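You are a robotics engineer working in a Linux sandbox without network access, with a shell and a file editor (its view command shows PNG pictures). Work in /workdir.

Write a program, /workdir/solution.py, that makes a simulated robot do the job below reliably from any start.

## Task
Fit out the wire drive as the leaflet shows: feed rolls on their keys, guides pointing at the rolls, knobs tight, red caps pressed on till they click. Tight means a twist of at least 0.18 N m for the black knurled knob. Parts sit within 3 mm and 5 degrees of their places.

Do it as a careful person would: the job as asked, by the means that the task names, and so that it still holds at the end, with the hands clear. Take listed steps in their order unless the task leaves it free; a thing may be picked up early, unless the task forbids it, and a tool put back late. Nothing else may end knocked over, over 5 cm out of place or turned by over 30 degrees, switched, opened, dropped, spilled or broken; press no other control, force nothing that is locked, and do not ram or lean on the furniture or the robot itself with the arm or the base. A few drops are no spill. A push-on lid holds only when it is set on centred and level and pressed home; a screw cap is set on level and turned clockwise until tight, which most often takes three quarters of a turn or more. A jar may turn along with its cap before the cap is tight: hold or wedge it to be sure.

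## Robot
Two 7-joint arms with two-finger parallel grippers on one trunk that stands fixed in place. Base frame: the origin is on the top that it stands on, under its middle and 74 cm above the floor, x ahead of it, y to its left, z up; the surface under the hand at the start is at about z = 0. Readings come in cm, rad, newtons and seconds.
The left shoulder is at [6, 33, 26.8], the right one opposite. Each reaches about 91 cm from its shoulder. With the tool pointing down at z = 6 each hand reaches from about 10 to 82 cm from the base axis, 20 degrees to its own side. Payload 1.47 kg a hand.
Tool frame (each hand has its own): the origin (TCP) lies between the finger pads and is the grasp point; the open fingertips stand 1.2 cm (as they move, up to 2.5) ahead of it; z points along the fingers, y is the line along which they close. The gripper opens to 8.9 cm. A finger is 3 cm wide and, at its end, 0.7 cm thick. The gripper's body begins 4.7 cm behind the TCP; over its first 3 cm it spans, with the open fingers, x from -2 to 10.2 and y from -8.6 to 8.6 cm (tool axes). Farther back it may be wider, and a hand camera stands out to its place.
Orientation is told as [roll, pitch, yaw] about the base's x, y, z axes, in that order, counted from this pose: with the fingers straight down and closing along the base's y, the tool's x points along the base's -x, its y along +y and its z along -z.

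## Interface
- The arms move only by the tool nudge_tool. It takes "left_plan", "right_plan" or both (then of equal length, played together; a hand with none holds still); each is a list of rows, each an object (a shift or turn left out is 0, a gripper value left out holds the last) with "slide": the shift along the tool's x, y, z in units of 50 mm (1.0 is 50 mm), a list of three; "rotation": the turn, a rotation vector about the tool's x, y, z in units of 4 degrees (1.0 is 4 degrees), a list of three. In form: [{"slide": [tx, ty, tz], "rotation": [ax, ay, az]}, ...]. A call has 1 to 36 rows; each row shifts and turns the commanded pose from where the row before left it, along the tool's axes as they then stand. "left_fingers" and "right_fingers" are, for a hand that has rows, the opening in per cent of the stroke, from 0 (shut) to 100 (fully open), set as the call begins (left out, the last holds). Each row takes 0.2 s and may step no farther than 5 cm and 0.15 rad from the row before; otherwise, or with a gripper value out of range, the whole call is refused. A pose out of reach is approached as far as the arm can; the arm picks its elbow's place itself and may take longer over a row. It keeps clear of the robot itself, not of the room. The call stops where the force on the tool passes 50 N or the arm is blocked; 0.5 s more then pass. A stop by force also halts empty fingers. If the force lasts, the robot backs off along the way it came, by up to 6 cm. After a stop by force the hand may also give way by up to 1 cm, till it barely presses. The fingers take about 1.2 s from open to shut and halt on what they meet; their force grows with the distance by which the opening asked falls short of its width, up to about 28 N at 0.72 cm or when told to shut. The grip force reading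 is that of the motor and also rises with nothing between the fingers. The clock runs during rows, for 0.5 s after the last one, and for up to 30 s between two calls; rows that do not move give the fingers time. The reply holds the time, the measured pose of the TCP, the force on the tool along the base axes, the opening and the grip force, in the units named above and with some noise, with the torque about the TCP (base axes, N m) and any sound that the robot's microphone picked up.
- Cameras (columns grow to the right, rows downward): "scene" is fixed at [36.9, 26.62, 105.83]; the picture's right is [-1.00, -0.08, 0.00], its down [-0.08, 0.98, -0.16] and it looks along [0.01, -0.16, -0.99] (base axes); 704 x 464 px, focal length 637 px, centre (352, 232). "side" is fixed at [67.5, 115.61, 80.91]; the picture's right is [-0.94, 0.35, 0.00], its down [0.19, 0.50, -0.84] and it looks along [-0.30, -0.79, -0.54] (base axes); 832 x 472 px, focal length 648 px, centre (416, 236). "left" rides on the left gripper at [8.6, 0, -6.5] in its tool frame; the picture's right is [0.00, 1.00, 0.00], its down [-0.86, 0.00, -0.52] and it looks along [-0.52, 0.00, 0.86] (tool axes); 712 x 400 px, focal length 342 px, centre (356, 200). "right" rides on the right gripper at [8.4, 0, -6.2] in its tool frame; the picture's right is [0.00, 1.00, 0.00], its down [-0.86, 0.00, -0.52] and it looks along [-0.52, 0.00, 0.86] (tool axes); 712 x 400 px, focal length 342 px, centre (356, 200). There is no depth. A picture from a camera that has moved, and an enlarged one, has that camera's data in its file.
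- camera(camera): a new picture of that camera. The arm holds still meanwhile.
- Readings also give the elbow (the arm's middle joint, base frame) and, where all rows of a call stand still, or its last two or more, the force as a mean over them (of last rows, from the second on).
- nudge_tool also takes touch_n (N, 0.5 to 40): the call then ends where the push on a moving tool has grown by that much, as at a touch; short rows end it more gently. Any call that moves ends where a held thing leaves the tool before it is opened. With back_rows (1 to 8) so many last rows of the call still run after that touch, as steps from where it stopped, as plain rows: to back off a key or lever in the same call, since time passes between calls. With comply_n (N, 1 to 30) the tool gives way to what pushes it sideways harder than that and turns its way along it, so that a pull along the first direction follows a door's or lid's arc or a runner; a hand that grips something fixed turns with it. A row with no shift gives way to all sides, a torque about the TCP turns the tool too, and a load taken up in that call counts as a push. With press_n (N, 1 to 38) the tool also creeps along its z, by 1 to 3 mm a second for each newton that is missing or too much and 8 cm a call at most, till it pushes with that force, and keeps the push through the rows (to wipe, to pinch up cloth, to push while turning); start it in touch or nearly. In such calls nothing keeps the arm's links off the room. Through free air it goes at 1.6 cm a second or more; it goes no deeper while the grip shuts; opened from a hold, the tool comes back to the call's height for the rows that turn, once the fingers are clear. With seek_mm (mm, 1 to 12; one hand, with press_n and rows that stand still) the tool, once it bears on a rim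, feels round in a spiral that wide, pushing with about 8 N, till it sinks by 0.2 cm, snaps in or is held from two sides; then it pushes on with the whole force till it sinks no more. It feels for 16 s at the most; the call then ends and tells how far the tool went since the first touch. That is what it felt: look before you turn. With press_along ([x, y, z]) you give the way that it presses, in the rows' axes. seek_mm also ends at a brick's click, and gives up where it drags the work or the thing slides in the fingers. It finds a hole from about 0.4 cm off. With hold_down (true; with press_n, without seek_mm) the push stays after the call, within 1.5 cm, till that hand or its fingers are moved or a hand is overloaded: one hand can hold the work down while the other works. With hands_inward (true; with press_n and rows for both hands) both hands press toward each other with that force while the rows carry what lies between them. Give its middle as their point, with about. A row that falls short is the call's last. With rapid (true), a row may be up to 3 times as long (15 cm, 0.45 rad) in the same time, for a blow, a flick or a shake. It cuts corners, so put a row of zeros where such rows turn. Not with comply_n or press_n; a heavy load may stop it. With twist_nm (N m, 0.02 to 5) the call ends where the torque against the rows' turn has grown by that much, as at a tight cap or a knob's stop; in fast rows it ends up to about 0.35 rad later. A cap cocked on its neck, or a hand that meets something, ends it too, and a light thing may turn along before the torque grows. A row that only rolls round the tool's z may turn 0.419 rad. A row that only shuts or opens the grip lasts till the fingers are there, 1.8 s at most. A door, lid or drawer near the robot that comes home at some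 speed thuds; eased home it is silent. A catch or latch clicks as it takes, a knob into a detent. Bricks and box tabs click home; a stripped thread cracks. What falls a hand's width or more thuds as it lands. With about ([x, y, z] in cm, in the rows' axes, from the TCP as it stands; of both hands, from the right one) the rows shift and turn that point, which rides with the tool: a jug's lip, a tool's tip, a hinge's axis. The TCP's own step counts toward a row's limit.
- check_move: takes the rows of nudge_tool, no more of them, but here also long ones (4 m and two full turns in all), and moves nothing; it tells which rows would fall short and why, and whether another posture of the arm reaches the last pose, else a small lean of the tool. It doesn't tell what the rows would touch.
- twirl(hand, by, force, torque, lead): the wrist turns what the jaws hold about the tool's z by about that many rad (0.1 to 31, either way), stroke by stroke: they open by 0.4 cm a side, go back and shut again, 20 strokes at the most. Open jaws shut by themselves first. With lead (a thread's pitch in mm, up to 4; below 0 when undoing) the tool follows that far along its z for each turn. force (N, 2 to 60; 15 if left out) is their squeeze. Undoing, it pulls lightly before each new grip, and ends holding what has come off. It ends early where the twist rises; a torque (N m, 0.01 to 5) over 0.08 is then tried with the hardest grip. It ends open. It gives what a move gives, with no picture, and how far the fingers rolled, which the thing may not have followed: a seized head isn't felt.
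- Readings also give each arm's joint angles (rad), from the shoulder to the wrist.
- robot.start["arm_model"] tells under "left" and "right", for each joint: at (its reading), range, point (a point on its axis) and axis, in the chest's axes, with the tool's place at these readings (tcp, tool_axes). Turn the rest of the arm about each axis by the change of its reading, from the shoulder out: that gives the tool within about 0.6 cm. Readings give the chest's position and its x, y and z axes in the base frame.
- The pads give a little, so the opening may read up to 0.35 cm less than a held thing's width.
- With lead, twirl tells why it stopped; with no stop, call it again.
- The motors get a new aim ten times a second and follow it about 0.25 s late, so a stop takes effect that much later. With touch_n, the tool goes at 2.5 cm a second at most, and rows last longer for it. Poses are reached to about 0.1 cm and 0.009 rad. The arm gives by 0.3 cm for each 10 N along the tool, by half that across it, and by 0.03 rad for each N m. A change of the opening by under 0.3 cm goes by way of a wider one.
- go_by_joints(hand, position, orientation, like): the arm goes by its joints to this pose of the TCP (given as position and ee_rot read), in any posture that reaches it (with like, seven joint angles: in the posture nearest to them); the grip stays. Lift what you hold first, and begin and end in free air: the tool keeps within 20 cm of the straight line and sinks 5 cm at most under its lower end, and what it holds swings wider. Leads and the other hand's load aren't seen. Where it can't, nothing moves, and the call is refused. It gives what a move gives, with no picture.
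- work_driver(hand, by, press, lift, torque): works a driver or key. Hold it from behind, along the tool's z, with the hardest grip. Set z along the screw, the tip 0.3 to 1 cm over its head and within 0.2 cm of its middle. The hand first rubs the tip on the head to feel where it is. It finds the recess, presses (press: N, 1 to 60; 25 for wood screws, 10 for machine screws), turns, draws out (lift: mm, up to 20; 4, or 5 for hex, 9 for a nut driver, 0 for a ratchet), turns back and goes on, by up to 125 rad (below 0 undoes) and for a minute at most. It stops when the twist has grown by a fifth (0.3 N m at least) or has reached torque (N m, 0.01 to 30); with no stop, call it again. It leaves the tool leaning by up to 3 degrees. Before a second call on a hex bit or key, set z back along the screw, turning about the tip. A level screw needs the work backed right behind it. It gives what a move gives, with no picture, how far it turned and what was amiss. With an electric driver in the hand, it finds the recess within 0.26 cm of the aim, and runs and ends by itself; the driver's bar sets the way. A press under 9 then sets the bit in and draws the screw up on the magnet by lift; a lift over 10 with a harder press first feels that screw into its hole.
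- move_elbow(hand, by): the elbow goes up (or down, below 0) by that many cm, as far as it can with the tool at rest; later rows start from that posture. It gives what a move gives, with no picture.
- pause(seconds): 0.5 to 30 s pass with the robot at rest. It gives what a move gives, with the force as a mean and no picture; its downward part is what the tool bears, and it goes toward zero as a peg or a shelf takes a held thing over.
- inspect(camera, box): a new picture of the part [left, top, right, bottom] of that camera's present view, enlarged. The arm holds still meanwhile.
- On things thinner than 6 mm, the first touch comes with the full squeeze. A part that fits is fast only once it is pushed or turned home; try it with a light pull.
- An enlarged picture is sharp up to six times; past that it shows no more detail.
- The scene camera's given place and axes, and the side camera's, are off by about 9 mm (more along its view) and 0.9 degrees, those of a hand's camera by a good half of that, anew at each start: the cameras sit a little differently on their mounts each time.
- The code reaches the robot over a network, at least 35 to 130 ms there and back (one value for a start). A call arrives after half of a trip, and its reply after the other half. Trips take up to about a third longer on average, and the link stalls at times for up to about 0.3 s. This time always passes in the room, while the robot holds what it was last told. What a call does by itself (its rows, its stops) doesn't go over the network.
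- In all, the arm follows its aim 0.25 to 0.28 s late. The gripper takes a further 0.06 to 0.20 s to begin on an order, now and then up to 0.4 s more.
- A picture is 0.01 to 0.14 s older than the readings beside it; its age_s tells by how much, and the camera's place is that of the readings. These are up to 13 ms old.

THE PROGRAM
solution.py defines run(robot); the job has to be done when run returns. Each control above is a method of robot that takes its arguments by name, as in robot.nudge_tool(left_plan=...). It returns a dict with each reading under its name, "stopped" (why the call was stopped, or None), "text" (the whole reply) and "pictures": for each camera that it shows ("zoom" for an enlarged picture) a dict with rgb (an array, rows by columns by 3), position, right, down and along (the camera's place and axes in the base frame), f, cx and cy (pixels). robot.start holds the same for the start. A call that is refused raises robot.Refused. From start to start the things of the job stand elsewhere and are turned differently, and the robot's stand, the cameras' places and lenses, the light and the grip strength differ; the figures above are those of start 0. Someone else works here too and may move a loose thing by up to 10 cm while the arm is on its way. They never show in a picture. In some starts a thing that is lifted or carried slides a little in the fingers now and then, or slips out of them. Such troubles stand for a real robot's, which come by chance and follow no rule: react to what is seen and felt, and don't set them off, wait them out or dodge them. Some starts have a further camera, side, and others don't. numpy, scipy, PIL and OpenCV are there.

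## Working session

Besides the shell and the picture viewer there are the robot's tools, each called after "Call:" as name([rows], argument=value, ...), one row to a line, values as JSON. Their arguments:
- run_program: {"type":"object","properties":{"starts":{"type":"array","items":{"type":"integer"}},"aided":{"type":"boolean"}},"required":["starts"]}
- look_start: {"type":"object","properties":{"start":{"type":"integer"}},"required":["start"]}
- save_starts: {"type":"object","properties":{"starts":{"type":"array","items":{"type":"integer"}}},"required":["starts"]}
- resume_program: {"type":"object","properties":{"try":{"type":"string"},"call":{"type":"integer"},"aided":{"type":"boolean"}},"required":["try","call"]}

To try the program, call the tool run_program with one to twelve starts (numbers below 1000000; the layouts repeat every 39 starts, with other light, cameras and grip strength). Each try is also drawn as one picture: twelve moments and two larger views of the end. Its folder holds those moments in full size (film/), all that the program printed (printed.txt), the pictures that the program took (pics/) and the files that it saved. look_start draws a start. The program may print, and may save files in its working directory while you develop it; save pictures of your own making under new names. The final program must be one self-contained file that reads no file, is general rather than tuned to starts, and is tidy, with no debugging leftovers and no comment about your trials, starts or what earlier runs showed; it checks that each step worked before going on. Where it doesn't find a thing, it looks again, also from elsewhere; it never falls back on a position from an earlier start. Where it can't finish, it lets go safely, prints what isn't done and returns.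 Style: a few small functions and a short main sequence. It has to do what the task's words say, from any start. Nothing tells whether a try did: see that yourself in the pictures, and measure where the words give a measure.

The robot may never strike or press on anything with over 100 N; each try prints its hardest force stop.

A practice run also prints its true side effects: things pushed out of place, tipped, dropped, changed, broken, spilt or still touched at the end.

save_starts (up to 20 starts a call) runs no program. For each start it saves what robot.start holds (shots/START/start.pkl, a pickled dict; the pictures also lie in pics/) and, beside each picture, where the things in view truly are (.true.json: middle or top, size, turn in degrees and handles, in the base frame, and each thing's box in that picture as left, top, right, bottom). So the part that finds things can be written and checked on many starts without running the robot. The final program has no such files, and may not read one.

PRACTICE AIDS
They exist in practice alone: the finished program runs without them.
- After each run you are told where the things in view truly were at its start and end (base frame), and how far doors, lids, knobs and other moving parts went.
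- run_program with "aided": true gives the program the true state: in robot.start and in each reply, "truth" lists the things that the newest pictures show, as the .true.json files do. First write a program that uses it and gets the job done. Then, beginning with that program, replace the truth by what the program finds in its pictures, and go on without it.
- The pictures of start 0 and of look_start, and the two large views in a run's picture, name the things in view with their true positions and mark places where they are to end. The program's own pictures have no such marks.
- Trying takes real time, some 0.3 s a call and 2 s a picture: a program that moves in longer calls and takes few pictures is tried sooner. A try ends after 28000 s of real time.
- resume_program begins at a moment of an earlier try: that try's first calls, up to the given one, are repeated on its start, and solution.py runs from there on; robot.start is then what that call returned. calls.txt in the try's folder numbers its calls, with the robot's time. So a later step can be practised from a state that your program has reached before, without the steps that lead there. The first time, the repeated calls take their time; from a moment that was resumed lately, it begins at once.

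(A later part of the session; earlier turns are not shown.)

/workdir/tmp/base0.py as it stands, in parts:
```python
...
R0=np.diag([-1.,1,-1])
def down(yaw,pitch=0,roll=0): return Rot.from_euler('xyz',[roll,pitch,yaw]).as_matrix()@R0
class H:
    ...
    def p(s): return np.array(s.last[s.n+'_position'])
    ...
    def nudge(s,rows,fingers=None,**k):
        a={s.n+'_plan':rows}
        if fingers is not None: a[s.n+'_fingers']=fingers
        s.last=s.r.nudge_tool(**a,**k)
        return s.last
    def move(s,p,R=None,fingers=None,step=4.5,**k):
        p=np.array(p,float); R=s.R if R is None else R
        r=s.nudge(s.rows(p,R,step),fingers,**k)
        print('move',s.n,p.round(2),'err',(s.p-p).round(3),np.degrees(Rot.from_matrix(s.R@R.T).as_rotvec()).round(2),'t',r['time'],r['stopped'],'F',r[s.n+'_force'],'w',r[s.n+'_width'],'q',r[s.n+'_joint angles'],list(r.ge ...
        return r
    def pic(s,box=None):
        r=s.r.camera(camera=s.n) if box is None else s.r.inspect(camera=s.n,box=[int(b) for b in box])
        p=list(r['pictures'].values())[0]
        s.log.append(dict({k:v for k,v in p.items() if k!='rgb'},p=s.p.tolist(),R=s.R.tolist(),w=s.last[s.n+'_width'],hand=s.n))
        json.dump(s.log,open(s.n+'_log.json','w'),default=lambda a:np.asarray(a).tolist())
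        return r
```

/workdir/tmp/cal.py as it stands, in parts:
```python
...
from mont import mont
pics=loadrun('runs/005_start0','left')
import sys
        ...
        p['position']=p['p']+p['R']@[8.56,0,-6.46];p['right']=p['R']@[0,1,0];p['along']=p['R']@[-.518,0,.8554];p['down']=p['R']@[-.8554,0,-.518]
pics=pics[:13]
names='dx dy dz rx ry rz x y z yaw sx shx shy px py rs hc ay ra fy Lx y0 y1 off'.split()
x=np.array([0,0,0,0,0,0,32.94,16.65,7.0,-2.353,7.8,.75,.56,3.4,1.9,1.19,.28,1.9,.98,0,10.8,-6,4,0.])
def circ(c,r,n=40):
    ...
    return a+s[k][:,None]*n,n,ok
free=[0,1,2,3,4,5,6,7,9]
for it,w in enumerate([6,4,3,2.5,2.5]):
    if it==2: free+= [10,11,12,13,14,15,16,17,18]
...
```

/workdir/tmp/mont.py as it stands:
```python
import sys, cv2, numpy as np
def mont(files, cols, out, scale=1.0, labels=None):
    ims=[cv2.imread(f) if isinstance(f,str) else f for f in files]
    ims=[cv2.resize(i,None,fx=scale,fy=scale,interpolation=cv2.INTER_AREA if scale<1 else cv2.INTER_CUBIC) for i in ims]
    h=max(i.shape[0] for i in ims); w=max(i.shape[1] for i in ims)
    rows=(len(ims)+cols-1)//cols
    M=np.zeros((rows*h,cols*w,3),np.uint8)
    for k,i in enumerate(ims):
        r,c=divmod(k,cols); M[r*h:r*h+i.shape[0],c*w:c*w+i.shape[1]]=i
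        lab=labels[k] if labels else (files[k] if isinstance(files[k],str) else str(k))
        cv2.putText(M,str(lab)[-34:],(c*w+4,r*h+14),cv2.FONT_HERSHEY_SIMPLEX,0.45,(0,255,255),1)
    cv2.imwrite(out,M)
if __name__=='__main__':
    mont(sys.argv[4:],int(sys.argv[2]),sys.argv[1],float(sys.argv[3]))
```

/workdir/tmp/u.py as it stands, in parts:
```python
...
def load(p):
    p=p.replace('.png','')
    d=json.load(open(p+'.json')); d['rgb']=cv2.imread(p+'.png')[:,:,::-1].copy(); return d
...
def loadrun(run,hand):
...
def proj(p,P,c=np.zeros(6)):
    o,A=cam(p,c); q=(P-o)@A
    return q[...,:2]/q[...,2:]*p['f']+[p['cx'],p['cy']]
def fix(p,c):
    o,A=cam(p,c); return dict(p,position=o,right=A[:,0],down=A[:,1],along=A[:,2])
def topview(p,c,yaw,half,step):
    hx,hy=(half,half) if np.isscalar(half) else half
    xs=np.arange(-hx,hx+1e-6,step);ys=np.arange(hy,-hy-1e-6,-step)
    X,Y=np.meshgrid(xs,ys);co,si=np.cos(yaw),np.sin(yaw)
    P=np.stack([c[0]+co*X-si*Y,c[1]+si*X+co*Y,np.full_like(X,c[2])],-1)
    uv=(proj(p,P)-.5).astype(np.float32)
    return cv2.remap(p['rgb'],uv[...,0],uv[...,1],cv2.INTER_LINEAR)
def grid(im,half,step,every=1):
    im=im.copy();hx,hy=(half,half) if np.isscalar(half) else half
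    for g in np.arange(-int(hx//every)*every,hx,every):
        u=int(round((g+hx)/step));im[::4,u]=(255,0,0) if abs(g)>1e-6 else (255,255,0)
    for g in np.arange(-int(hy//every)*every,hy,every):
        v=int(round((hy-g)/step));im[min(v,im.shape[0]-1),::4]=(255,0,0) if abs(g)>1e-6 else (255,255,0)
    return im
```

View /workdir/tmp/m1.png

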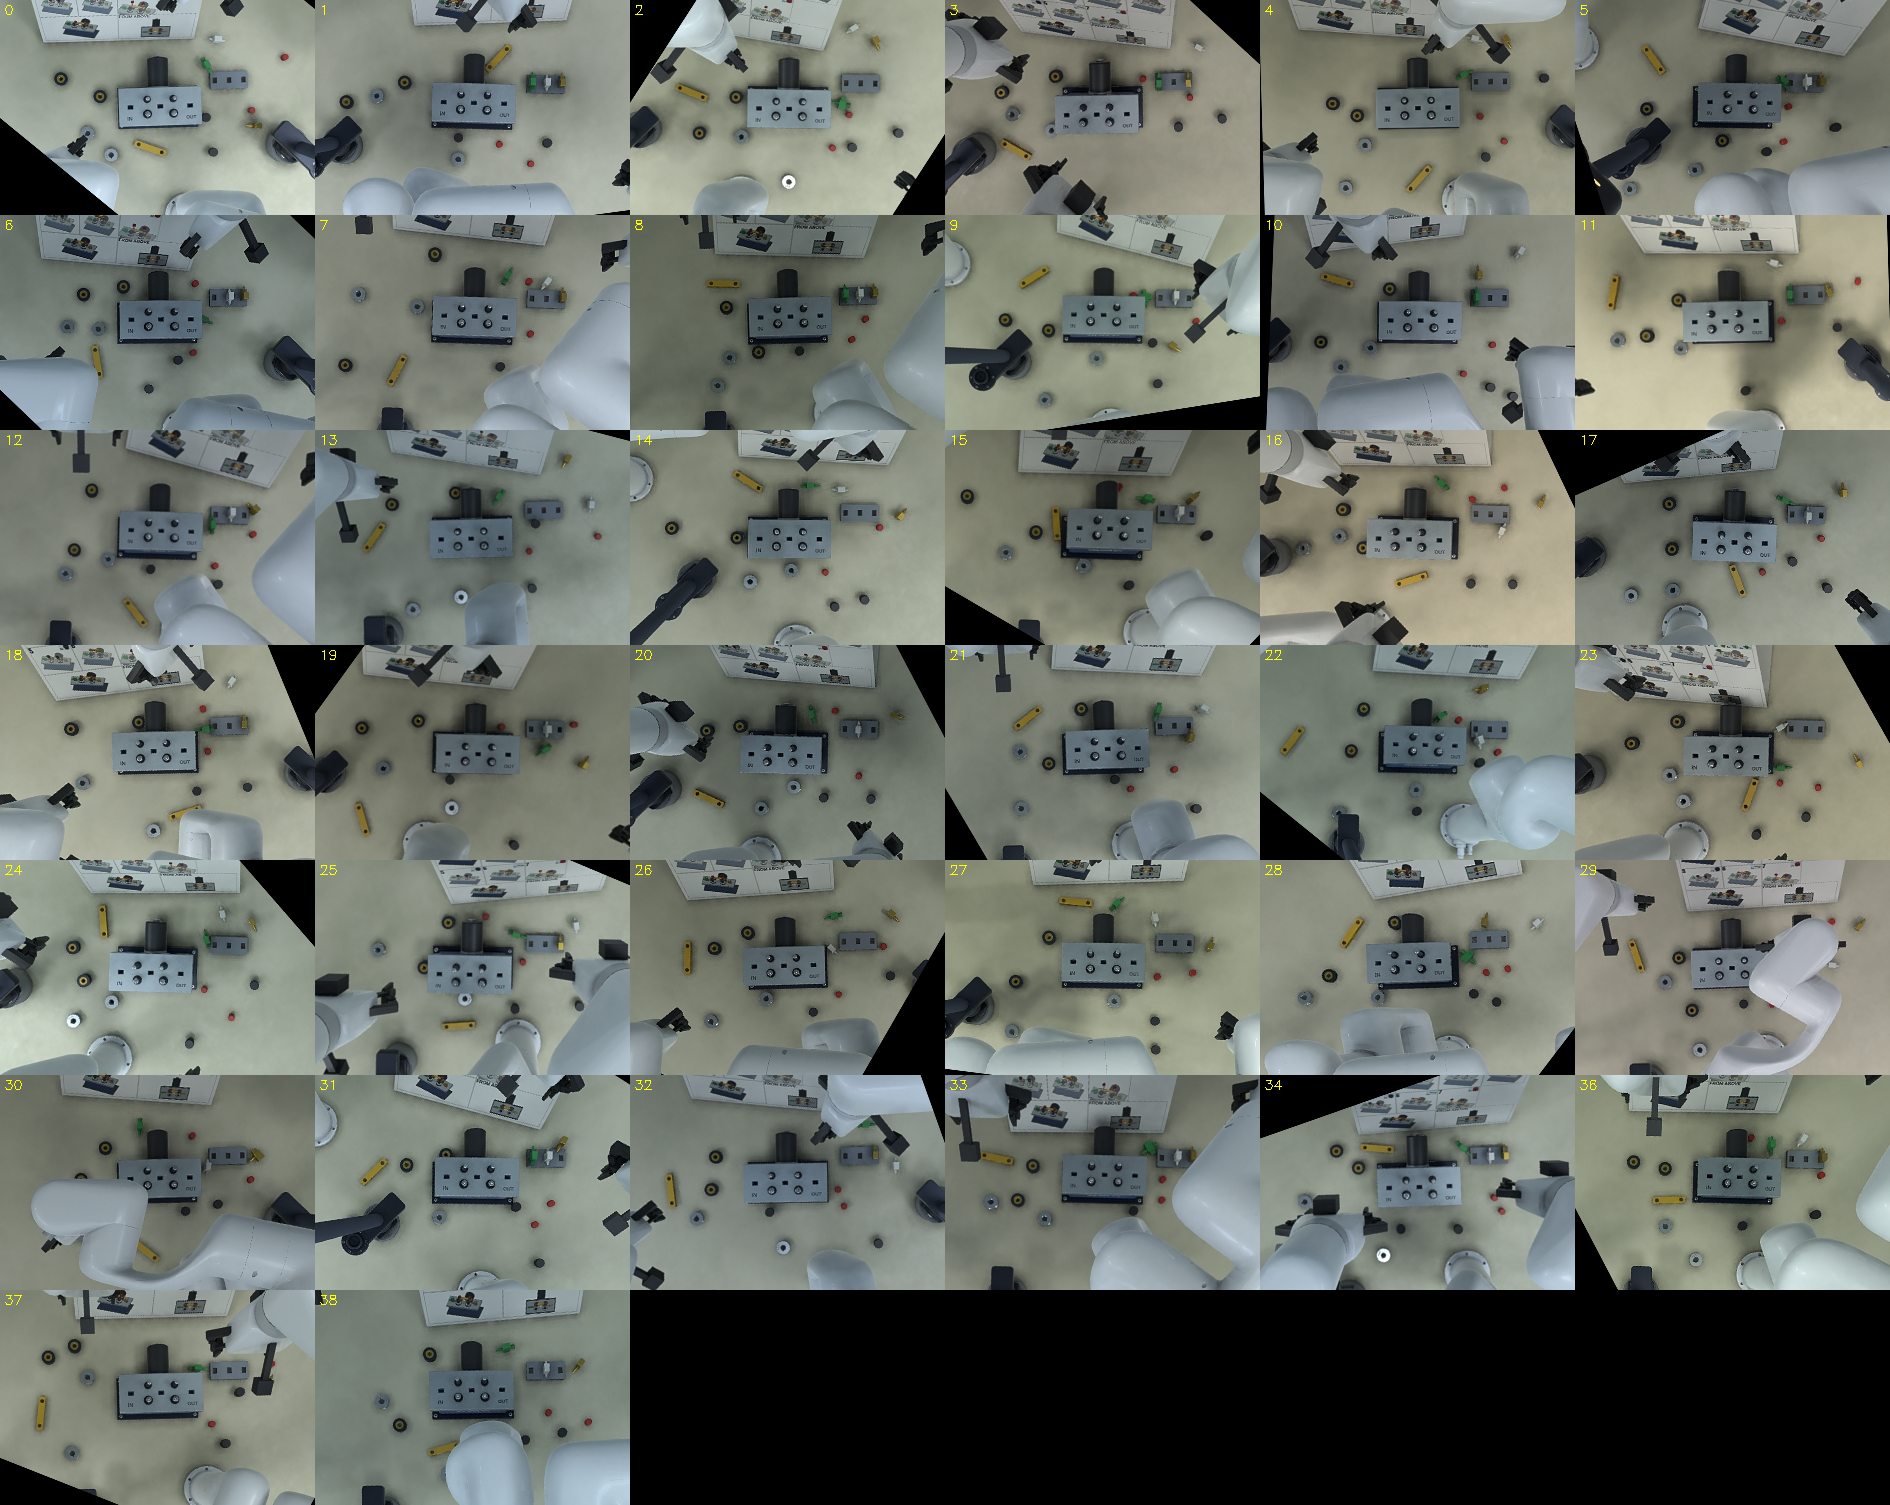

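```bash
cd /workdir; cat >> tmp/base0.py <<'E'
def truth(robot,name): return [t for t in robot.start['truth'] if name in t['name']]
def view_pose(pt,dist,yaw,pitch=0,roll=0):
    R=Rot.from_euler('z',yaw).as_matrix()@Rot.from_euler('xy',[roll,pitch]).as_matrix()@R0
    cam=np.array(pt)-dist*(R@[-.518,0,.8554])
    return cam-R@[8.56,0,-6.46],R
def eul(R): return Rot.from_matrix(R@R0).as_euler('xyz').tolist()
def go(h,p,R,like=None):
    t=h.last['time']
    k={} if like is None else {'like':list(like)}
    h.last=h.r.go_by_joints(hand=h.n,position=list(map(float,p)),orientation=eul(R),**k)
    r=h.last
    print('go',h.n,np.round(p,2),'err',(h.p-p).round(3),np.degrees(Rot.from_matrix(h.R@R.T).as_rotvec()).round(2),'dt',round(r['time']-t,1),r['stopped'],'q',r[h.n+'_joint angles'])
def zoom(h,pt,half):
    R=h.R;A=R@np.array([[0,1,0],[-.8554,0,-.518],[-.518,0,.8554]]).T
    q=(np.array(pt)-(h.p+R@[8.56,0,-6.46]))@A
    u,v=356+342*q[0]/q[2],200+342*q[1]/q[2];s=342*half/q[2]
    h.pic([max(0,u-s*1.78),max(0,v-s),min(712,u+s*1.78),min(400,v+s)])
def settle(h,n=2):
    r=h.nudge([{}]*n);print('   still',r[h.n+'_position'],r[h.n+'_ee_rot'],r['time'])
E
cat tmp/base0.py > solution.py; cat >> solution.py <<'E'
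def run(robot):
    L=H(robot,'left');Rr=H(robot,'right')
    c=np.array([32.94,16.65,7.0])
    go(L,c+[0,0,14],down(-1.5),[.54,-.7,0,2.5,0,1.3,2.1])
    settle(L);settle(L);settle(L)
    for d in (.02,.02,.02,-.02,-.02,-.02,.2,-.2):
        r=L.nudge([{'slide':[d,0,0]},{},{}]);print(d,r['left_position'],r['left_ee_rot'],r['left_joint angles'])
    for yaw,pitch,roll,d in [(-0.8,0,0,18),(-0.8,.5,0,18),(-0.8,-.5,0,18),(-1.6,0,.45,18),(-1.6,0,-.45,18),(-2.35,.4,0,18),(-2.35,-.55,0,18),(-3.1,0,0,18)]:
        L.move(*view_pose(c,d,yaw,pitch,roll));settle(L,3)
        zoom(L,c,6.5)
        if pitch: zoom(L,c+[3.72-2.6,3.76,1.5],2.5)
    L.move(c+[0,0,16],down(-2.35))
    pt=[26.6,26.4,.5]
    for pt in ([42.2,35.3,.6],[58,29.3,.6]):
        L.move([pt[0],pt[1],20],down(-2.35))
        for pitch in (-.5,.4):
            L.move(*view_pose(pt,17,-2.35,pitch));settle(L);zoom(L,pt,2.4)
    L.move([45,35,20],down(-1.2))
    L.nudge([{}]*3,40)
    for cam,box in (('side',[340,160,540,320]),):
        robot.inspect(camera=cam,box=box)
    L.move([45,35,20],down(-0.35))
    robot.inspect(camera='side',box=[300,100,500,320])
    L.move([45,35,20],down(-1.92))
    robot.inspect(camera='side',box=[300,100,500,320])
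    robot.camera(camera='side')
E
```

```text
(no output)
```

Call:
run_program(starts=[0])

```text
start 0: the program ran to its end; ended at 66 s after 63 calls; force stops 0; side effects: none; picture: runs/006_start0/film.png
truly, at the start (base frame, cm): silver feed roll middle [33.3, 35.2, 0.6], turned 143.0 degrees; black pressure roll middle [46.7, 25.5, 0.6], turned -168.0 degrees; silver feed roll middle [42.2, 35.3, 0.6], turned 86.0 degrees; black pressure roll middle [58.0, 29.3, 0.6], turned -54.0 degrees; yellow bridge middle [26.6, 26.4, 0.5], turned -156.0 degrees; green inlet guide middle [30.9, -0.9, 1.8], turned 163.0 degrees; white double guide middle [33.8, -8.0, 1.8], turned -144.0 degrees; brass outlet guide middle [10.3, 2.4, 1.8], turned 40.0 degrees; black knurled knob middle [13.3, 15.2, 1.3], turned -151.0 degrees; red axle cap middle [13.2, -0.7, 0.8], turned -137.0 degrees; black knurled knob middle [21.3, 9.6, 1.3], turned -8.0 degrees; red axle cap middle [16.7, -17.8, 0.8], turned -129.0 degrees; leaflet middle [60.4, 3.7, 13.3], turned -135.0 degrees
truly, at the end (base frame, cm): silver feed roll middle [33.3, 35.2, 0.6], turned 143.0 degrees; black pressure roll middle [46.7, 25.5, 0.6], turned -168.0 degrees; silver feed roll middle [42.2, 35.3, 0.6], turned 86.0 degrees; black pressure roll middle [58.0, 29.3, 0.6], turned -54.0 degrees; yellow bridge middle [26.6, 26.4, 0.5], turned -156.0 degrees; green inlet guide middle [30.9, -0.9, 1.8], turned 163.0 degrees; white double guide middle [33.8, -8.0, 1.8], turned -144.0 degrees; brass outlet guide middle [10.3, 2.4, 1.8], turned 40.0 degrees; black knurled knob middle [13.3, 15.2, 1.3], turned -151.0 degrees; red axle cap middle [13.2, -0.7, 0.8], turned -137.0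 degrees; black knurled knob middle [21.3, 9.6, 1.3], turned -8.0 degrees; red axle cap middle [16.7, -17.8, 0.8], turned -129.0 degrees; leaflet middle [60.4, 3.7, 13.3], turned -135.0 degrees
32.1 None F [1.1, 0.5, 0.4] w 8.88 q [0.386, -0.492, 0.489, 2.721, -0.222, 0.89, 1.754] []
   still [30.92, 14.48, 15.55] [0.003, 0.396, -2.351] 33.3
move left [36.68 20.44 14.22] err [0.08  0.053 0.07 ] [ 0.01 -0.15  0.  ] t 35.4 None F [0.4, 0.6, 1.2] w 8.88 q [0.375, -0.084, -0.258, 2.412, 0.436, 1.199, 0.672] []
   still [36.72, 20.49, 14.22] [0.0, -0.55, -2.347] 36.6
move left [33.7  16.68 15.94] err [ 0.007  0.098 -0.007] [-0.    0.11 -0.29] t 38.7 None F [0.0, -0.4, 0.7] w 8.88 q [0.555, -0.422, -0.024, 2.658, -0.012, 0.906, 0.576] []
   still [33.72, 16.73, 15.91] [0.0, -0.002, -3.103] 39.9
move left [32.94 16.65 23.  ] err [ 0.08  0.   -0.07] [-0.04 -0.2   0.06] t 41.7 None F [0.6, 0.4, -0.3] w 8.88 q [0.405, -0.543, 0.122, 2.534, 0.068, 1.145, 1.274] []
move left [42.2 35.3 20. ] err [-0.17  0.17 -0.07] [-0.12  0.12 -0.06] t 43.3 None F [-1.0, 0.2, 0.2] w 8.88 q [0.178, -0.342, -0.232, 2.461, -0.087, 1.018, 0.796] []
move left [45.07 38.21  7.57] err [0.076 0.01  0.155] [ 0.05 -0.19 -0.17] t 44.7 None F [-0.6, 0.1, 0.5] w 8.88 q [0.087, 0.333, -0.372, 2.093, 0.374, 1.216, 0.279] []
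   still [45.11, 38.2, 7.71] [0.0, -0.496, -2.352] 45.7
move left [40.15 33.22  8.14] err [ 0.092 -0.082  0.05 ] [0.11 0.03 0.1 ] t 47.7 None F [0.1, -0.6, -1.2] w 8.88 q [0.089, -0.239, -0.038, 2.84, -0.876, 0.403, 1.635] []
   still [40.24, 33.14, 8.18] [-0.003, 0.4, -2.349] 48.7
move left [58.  29.3 20. ] err [-0.16 -0.21  0.02] [-0.16  0.4  -0.06] t 50.5 None F [-0.1, 0.2, 1.2] w 8.88 q [0.227, 0.197, -0.164, 1.881, 0.04, 1.073, 0.838] []
move left [60.87 32.21  7.57] err [0.256 0.18  0.155] [-0.01 -0.49 -0.27] t 51.8 None F [0.5, 0.7, 1.5] w 8.88 q [-0.009, 0.759, -0.152, 1.388, 0.403, 1.424, 0.499] []
   still [60.98, 32.42, 7.54] [0.004, -0.496, -2.354] 52.8
move left [55.95 27.22  8.14] err [0.092 0.048 0.02 ] [-0.26 -0.26  0.36] t 54.9 None F [-0.4, 0.0, 0.3] w 8.88 q [0.714, 0.274, -0.532, 2.292, -0.478, 0.435, 1.431] []
   still [56.04, 27.22, 8.13] [0.003, 0.398, -2.342] 55.8
move left [45. 35. 20.] err [ 0.15  0.01 -0.03] [-0.11 -0.04 -0.23] t 58.3 None F [-0.1, -0.1, -0.3] w 8.88 q [0.572, -0.276, -0.592, 2.361, -0.178, 1.016, 2.032] []
move left [45. 35. 20.] err [-0.05 -0.05  0.1 ] [0.27 0.08 0.34] t 62.3 None F [-0.4, 0.7, -0.2] w 3.57 q [0.469, -0.265, -0.49, 2.365, -0.15, 1.019, 2.871] []
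move left [45. 35. 20.] err [-0.11  0.07 -0.08] [ 0.27 -0.1  -0.4 ] t 65.3 None F [-0.2, -0.9, 0.0] w 3.57 q [0.716, -0.318, -0.719, 2.37, -0.248, 1.026, 1.365] []
```

```bash
cd /workdir; head -24 runs/006_start0/printed.txt | cut -c1-200; P=runs/006_start0/pics; F=($(ls $P/*.png | grep -v 000_)); python3 tmp/mont.py tmp/m1.png 3 0.9 ${F[@]:0:12};python3 tmp/mont.py tmp/m2.png 3 0.8 ${F[@]:12}
```

```text
go left [32.94 16.65 21.  ] err [-0.01 -0.04  0.  ] [-0.11 -0.01 -0.06] dt 2.4 None q [0.382, -0.525, 0.148, 2.576, 0.086, 1.087, 2.112]
   still [32.94, 16.66, 21.01] [0.0, -0.003, -1.498] 3.4
   still [32.93, 16.66, 21.01] [0.0, -0.003, -1.498] 4.3
   still [32.93, 16.66, 21.01] [0.0, -0.003, -1.498] 5.3
0.02 [32.93, 16.76, 21.01] [0.0, -0.003, -1.498] [0.379, -0.529, 0.147, 2.58, 0.086, 1.087, 2.11]
0.02 [32.93, 16.84, 21.0] [0.0, -0.003, -1.498] [0.379, -0.532, 0.145, 2.581, 0.086, 1.087, 2.108]
0.02 [32.91, 16.94, 21.0] [0.0, -0.003, -1.498] [0.377, -0.534, 0.143, 2.583, 0.086, 1.087, 2.105]
-0.02 [32.92, 16.87, 21.01] [0.0, -0.003, -1.498] [0.379, -0.532, 0.145, 2.581, 0.086, 1.087, 2.108]
-0.02 [32.93, 16.77, 20.99] [0.0, -0.003, -1.498] [0.379, -0.529, 0.147, 2.58, 0.087, 1.087, 2.11]
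-0.02 [32.93, 16.63, 20.99] [0.0, -0.003, -1.498] [0.379, -0.527, 0.15, 2.578, 0.087, 1.086, 2.112]
0.2 [32.85, 17.64, 21.0] [0.0, -0.003, -1.498] [0.37, -0.55, 0.134, 2.594, 0.082, 1.093, 2.091]
-0.2 [32.92, 16.69, 21.0] [0.0, -0.003, -1.498] [0.377, -0.527, 0.152, 2.578, 0.089, 1.086, 2.11]
move left [32.41 17.2  15.94] err [-0.008 -0.018  0.033] [0.12 0.12 0.11] t 16.3 None F [0.5, -0.3, -0.2] w 8.88 q [0.227, -0.494, 0.309, 2.691, 0.178, 0.935, 2.738] []
   still [32.38, 17.18, 15.98] [0.0, 0.004, -0.801] 17.4
move left [35.46 14.06 15.21] err [-0.628  0.623  0.201] [-4.86 -4.86 -0.05] t 18.9 None F [-0.3, -0.1, 0.4] w 8.88 q [0.164, -0.035, 0.445, 2.271, -0.061, 1.276, 2.976] []
   still [34.83, 14.69, 15.41] [0.002, 0.379, -0.8] 20.1
move left [29.49 20.2  14.48] err [ 0.332 -0.235  0.023] [ 2.86  2.56 -0.09] t 22.2 None F [-0.2, -0.3, 0.0] w 8.88 q [0.309, -1.03, 0.192, 3.163, 0.527, 0.648, 2.414] []
   still [29.86, 19.95, 14.61] [0.004, -0.433, -0.801] 23.4
move left [29.08 17.53 15.05] err [ 0.003 -0.077  0.073] [-0.   -0.    0.06] t 25.5 None F [0.5, 0.3, 0.0] w 8.88 q [0.414, -0.998, 0.522, 3.105, 0.215, 0.632, 2.182] []
   still [29.09, 17.46, 15.13] [0.448, -0.002, -1.597] 26.6
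move left [36.85 17.3  15.05] err [ 0.022  0.07  -0.147] [ 0.12  0.11 -0.11] t 28.7 None F [1.4, 0.5, -0.1] w 8.88 q [0.148, 0.035, 0.227, 2.22, 0.145, 1.318, 1.85] []
   still [36.84, 17.34, 14.91] [-0.448, 0.002, -1.602] 29.9
move left [30.99 14.67 15.53] err [-0.059 -0.105  0.011] [-0.32  0.09 -0.12] t 32.1 None F [1.1, 0.5, 0.4] w 8.88 q [0.386, -0.492, 0.489, 2.721, -0.222, 0.89, 1.754] []
   still [30.92, 14.48, 15.55] [0.003, 0.396, -2.351] 33.3
```

View /workdir/tmp/m1.png

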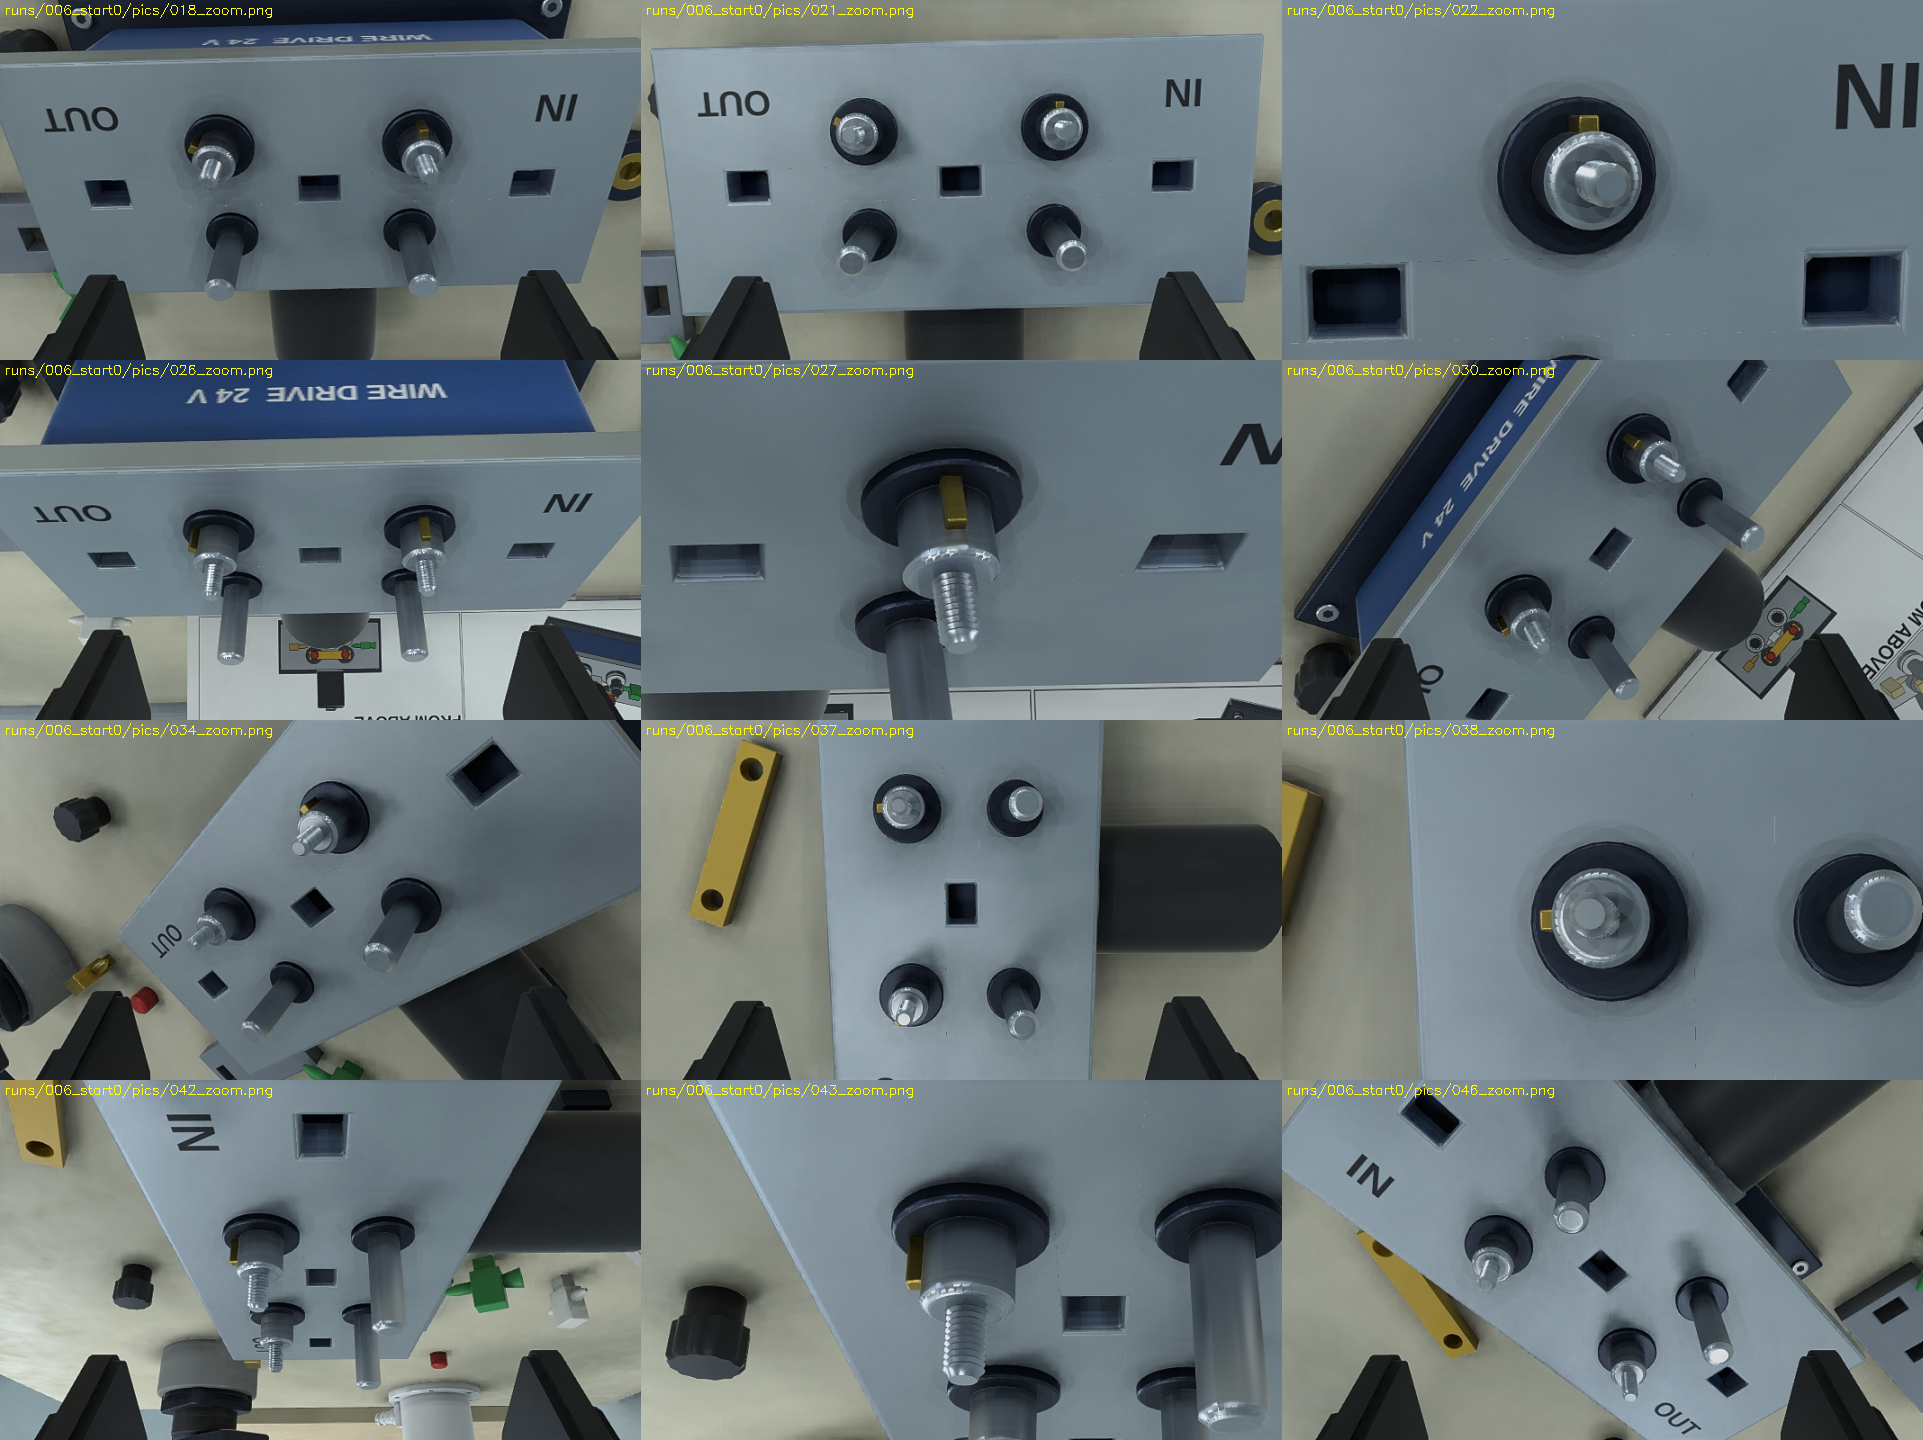

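View /workdir/tmp/m2.png

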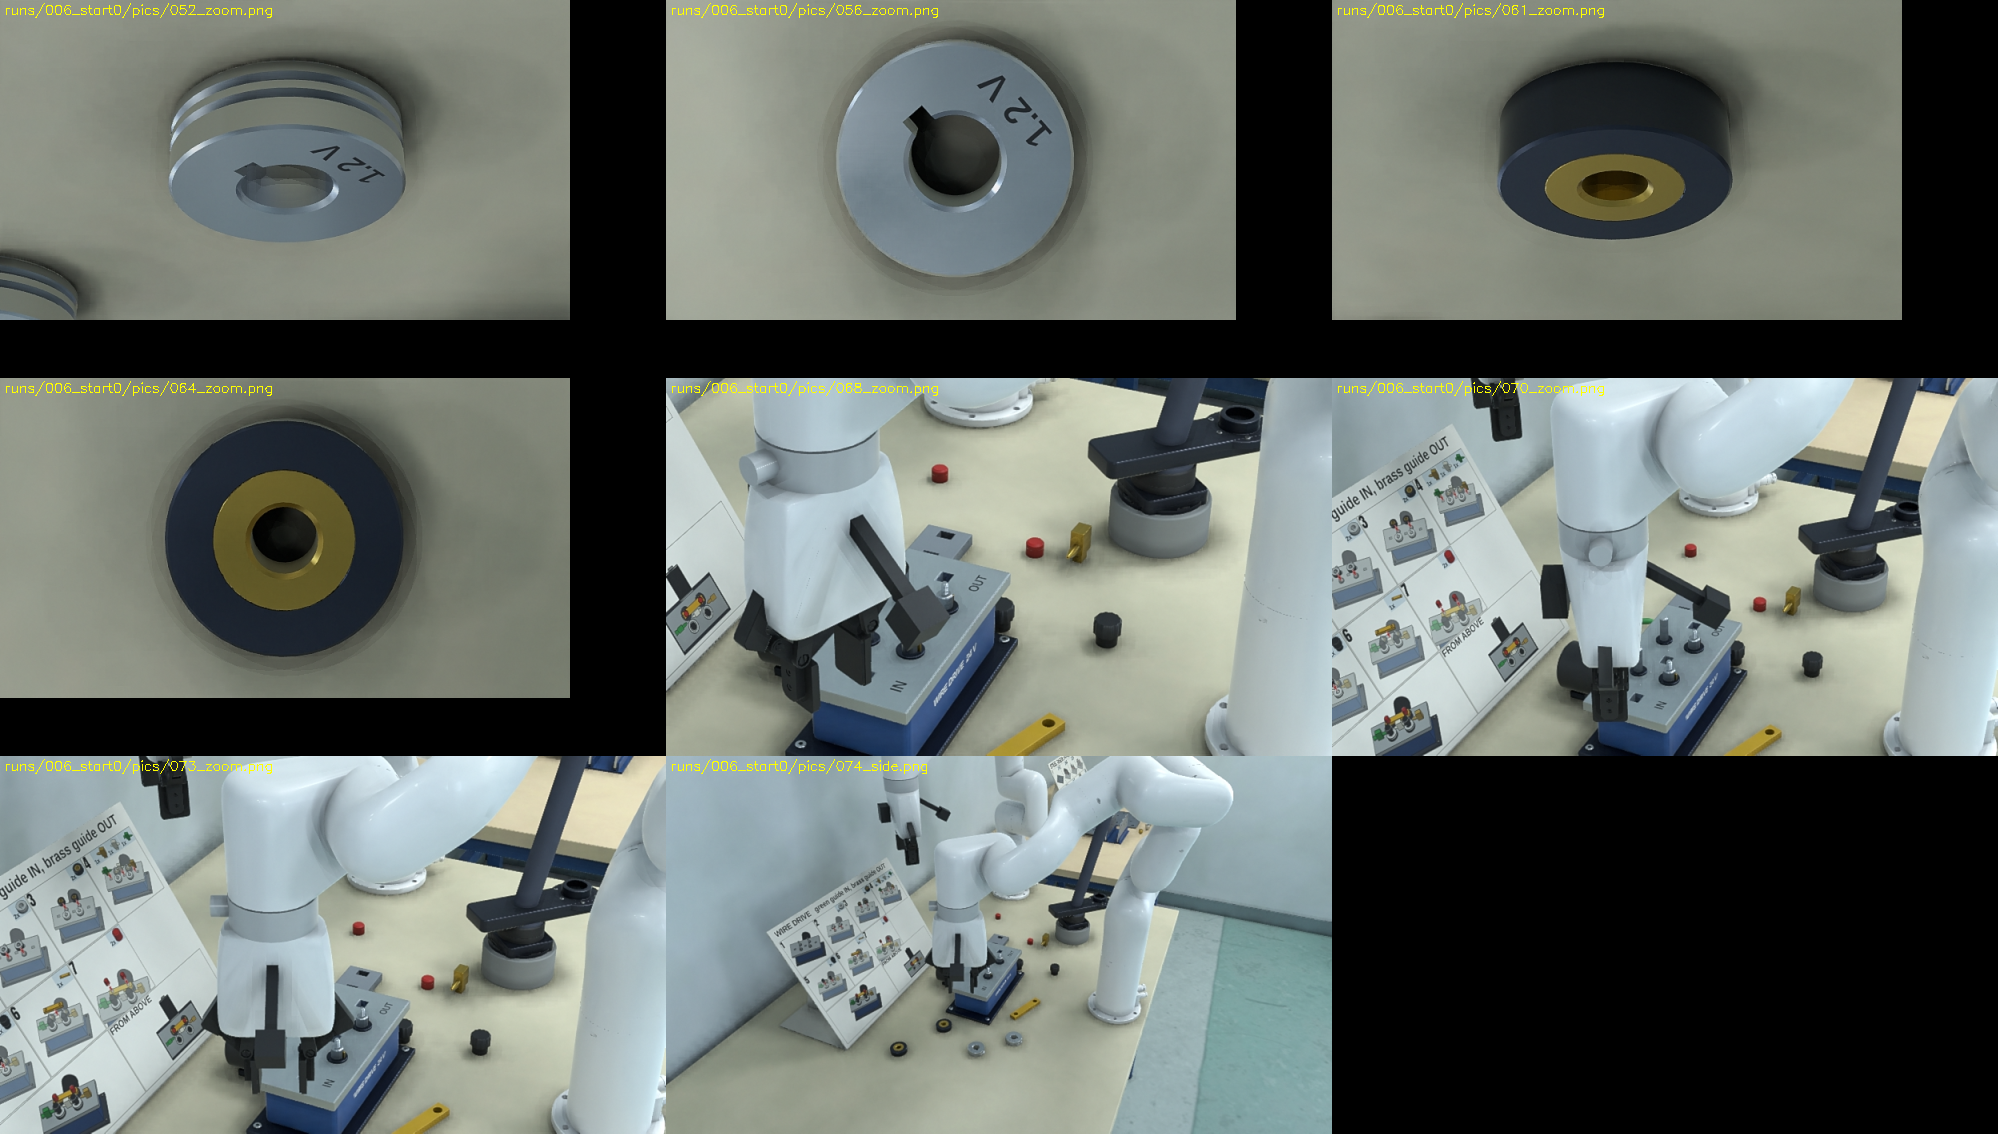

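```bash
cd /workdir; python3 - <<'E'
s=open('tmp/cal.py').read()
s=s.replace("runs/005_start0","runs/006_start0").replace("pics=pics[:13]","pics=[pics[i] for i in (0,1,3,5,6,7,9,11)]").replace("free=[0,1,2,3,4,5,6,7,9]","free=[0,1,2,3,4,5,6,7,8,9]").replace("[6,4,3,2.5,2.5]","[12,8,4,2.5,2.5]").replace("np.array([0,0,0,0,0,0,32.94","np.array([-.07,-.26,-.29,0,.003,.004,32.94").replace('x0.npy','x1.npy')
open('tmp/cal2.py','w').write(s)
E
python3 tmp/cal2.py tool; python3 tmp/cal2.py cam
cat > tmp/side.py <<'E'
import sys; sys.path.insert(0,'tmp')
from u import *
from mont import mont
def sideview(p,c,half,step,u=None):
    """picture resampled on the upright plane through c that faces the camera"""
    d=np.array(c)-p['position'];d[2]=0;d/=np.linalg.norm(d)
    r=np.array([d[1],-d[0],0]) if u is None else np.array(u)
    xs=np.arange(-half[0],half[0]+1e-6,step);zs=np.arange(half[1],-half[1]-1e-6,-step)
    X,Z=np.meshgrid(xs,zs)
    P=np.array(c)+X[...,None]*r+Z[...,None]*np.array([0,0,1.])
    uv=(proj(p,P)-.5).astype(np.float32)
    return grid(cv2.remap(p['rgb'],uv[...,0],uv[...,1],cv2.INTER_CUBIC),half,step,.5)[:,:,::-1]
if __name__=='__main__':
    x=np.load('tmp/x1.npy');pics=[fix(p,x[:6]) for p in loadrun('runs/006_start0','left')]
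    D=lambda *v:x[6:9]+Rot.from_euler('z',x[9]).apply(v)
    ims=[sideview(pics[10],D(-3.4,-1.9,2),(2.5,2.5),.01),sideview(pics[9],D(-3.4,1.9,2),(2.5,2.5),.01),sideview(pics[4],D(-3.4,-1.9,2),(2.5,2.5),.01)]
    ims+=[grid(topview(pics[8],D(-3.4,-1.9,1.1),x[9],2.5,.01),2.5,.01,.5)[:,:,::-1]]
    ims+=[grid(topview(pics[13],[42.2,35.3,1.2],np.radians(86),2.5,.01),2.5,.01,.5)[:,:,::-1],grid(topview(pics[15],[58,29.3,1.2],0,2.5,.01),2.5,.01,.5)[:,:,::-1]]
    mont(ims,3,'tmp/m1.png')
E
python3 tmp/side.py
```

```text
4 1750 0.455 {'dx': 0.0165, 'dy': 0.0306, 'dz': -0.6555, 'rx': -0.0009, 'ry': -0.0015, 'rz': 0.0138, 'x': 32.874, 'y': 16.6373, 'z': 7.7376, 'yaw': -2.3601, 'sx': 7.6625, 'shx': 0.7485, 'shy': 0.5581, 'px': 3.3454, 'py': 1.8573, 'rs': 1.1603, 'hc': 0.2816, 'ay': 1.8789, 'ra': 0.9634, 'fy': 0.0, 'Lx': 10.8, 'y0': -6.0, 'y1': 4.0, 'off': 0.0}
[0.65 0.04] 215
[0.06 0.12] 237
[-0.33 -0.11] 149
[-0.26  0.19] 199
[-0.4  -0.08] 209
[ 0.18 -0.14] 178
[-0.01 -0.19] 162
[ 0.07 -0.  ] 229
4 1750 0.284 {'dx': -0.0629, 'dy': 0.0445, 'dz': -0.8325, 'rx': -0.0048, 'ry': 0.0028, 'rz': 0.0086, 'x': 32.9475, 'y': 16.6678, 'z': 7.7723, 'yaw': -2.3544, 'sx': 7.7276, 'shx': 0.7544, 'shy': 0.5589, 'px': 3.3808, 'py': 1.8701, 'rs': 1.1716, 'hc': 0.2671, 'ay': 1.9087, 'ra': 0.9763, 'fy': 0.0, 'Lx': 10.8, 'y0': -6.0, 'y1': 4.0, 'off': 0.0}
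[ 0.02 -0.24] 220
[-0.09  0.03] 243
[ 0.18 -0.01] 185
[-0.27 -0.08] 187
[-0.27  0.14] 185
[ 0.52 -0.15] 177
[0.19 0.04] 170
[-0.25  0.09] 215
```

View /workdir/tmp/m1.png

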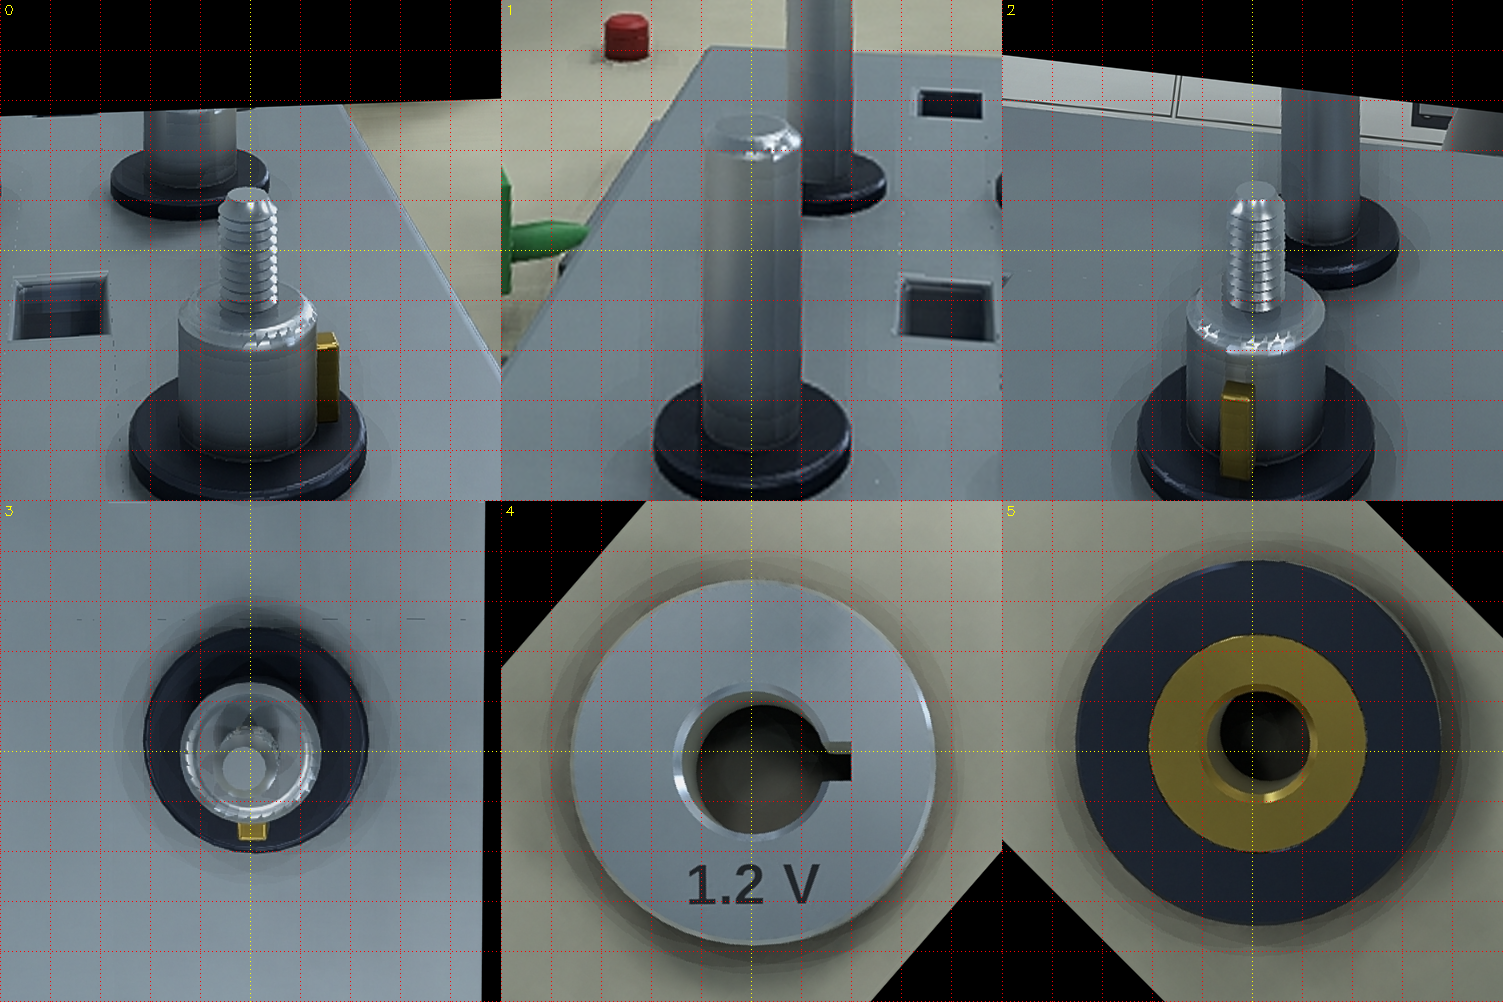

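```bash
cd /workdir; cat tmp/base0.py > solution.py; cat >> solution.py <<'E'
def run(robot):
    L=H(robot,'left');Rr=H(robot,'right')
    c=np.array([32.94,16.65,7.6])
    h=Rr
    h.move([33,5,33],down(-.8))
    for yaw,pitch,roll,d in [(-0.8,0,0,18),(-0.8,.5,0,18),(0.4,-.3,0,18),(2,0,0,18)]:
        h.move(*view_pose(c,d,yaw,pitch,roll));settle(h,3)
        zoom(h,c,6.5)
    h.move([33,-5,20],down(1.27))
    for pt,yaw in (([30.9,-.9,1.8],np.radians(73)),([33.8,-8,1.8],np.radians(126)),([16.7,-17.8,.8],2.4)):
        h.move([pt[0],pt[1],16],down(yaw))
        for pitch in (-.6,.45):
            h.move(*view_pose(pt,17,yaw,pitch));settle(h);zoom(h,pt,3)
    h.move([24,-5,20],down(2.27))
    pt=[10.3,2.4,1.8]
    h.move(*view_pose(pt,24,2.27,-.55));settle(h);zoom(h,pt,3)
    pt=[13.3,15.2,1.3]
    h.move(*view_pose(pt,24,2,-.55));settle(h);zoom(h,pt,3)
    h.move([24,-5,20],down(2))
    pt=[23.5,-2,1.3]
    h.move(*view_pose(pt,20,2.35,.3));settle(h);h.pic()
    h.move(*view_pose(pt,20,2.35,-.4));settle(h);h.pic()
    h.move([30,-18,16],down(2),fingers=0)
    for p,z in (([30,-18],0),(c[:2]+np.array([5,0]) ,7.6)):
        if z: p=c[:2]+Rot.from_euler('z',-2.353).apply([8,2.8,0])[:2]
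        h.move([*h.p[:2],18]);h.move([*p,18]);h.move([*p,z+3.5],down(2))
        h.move([*p,z+1.5],step=.1,touch_n=3);print(h.last['text'][:300]);settle(h,3);print(h.last['right_force']);h.pic()
    h.move([*h.p[:2],25])
E
```

```text
(no output)
```

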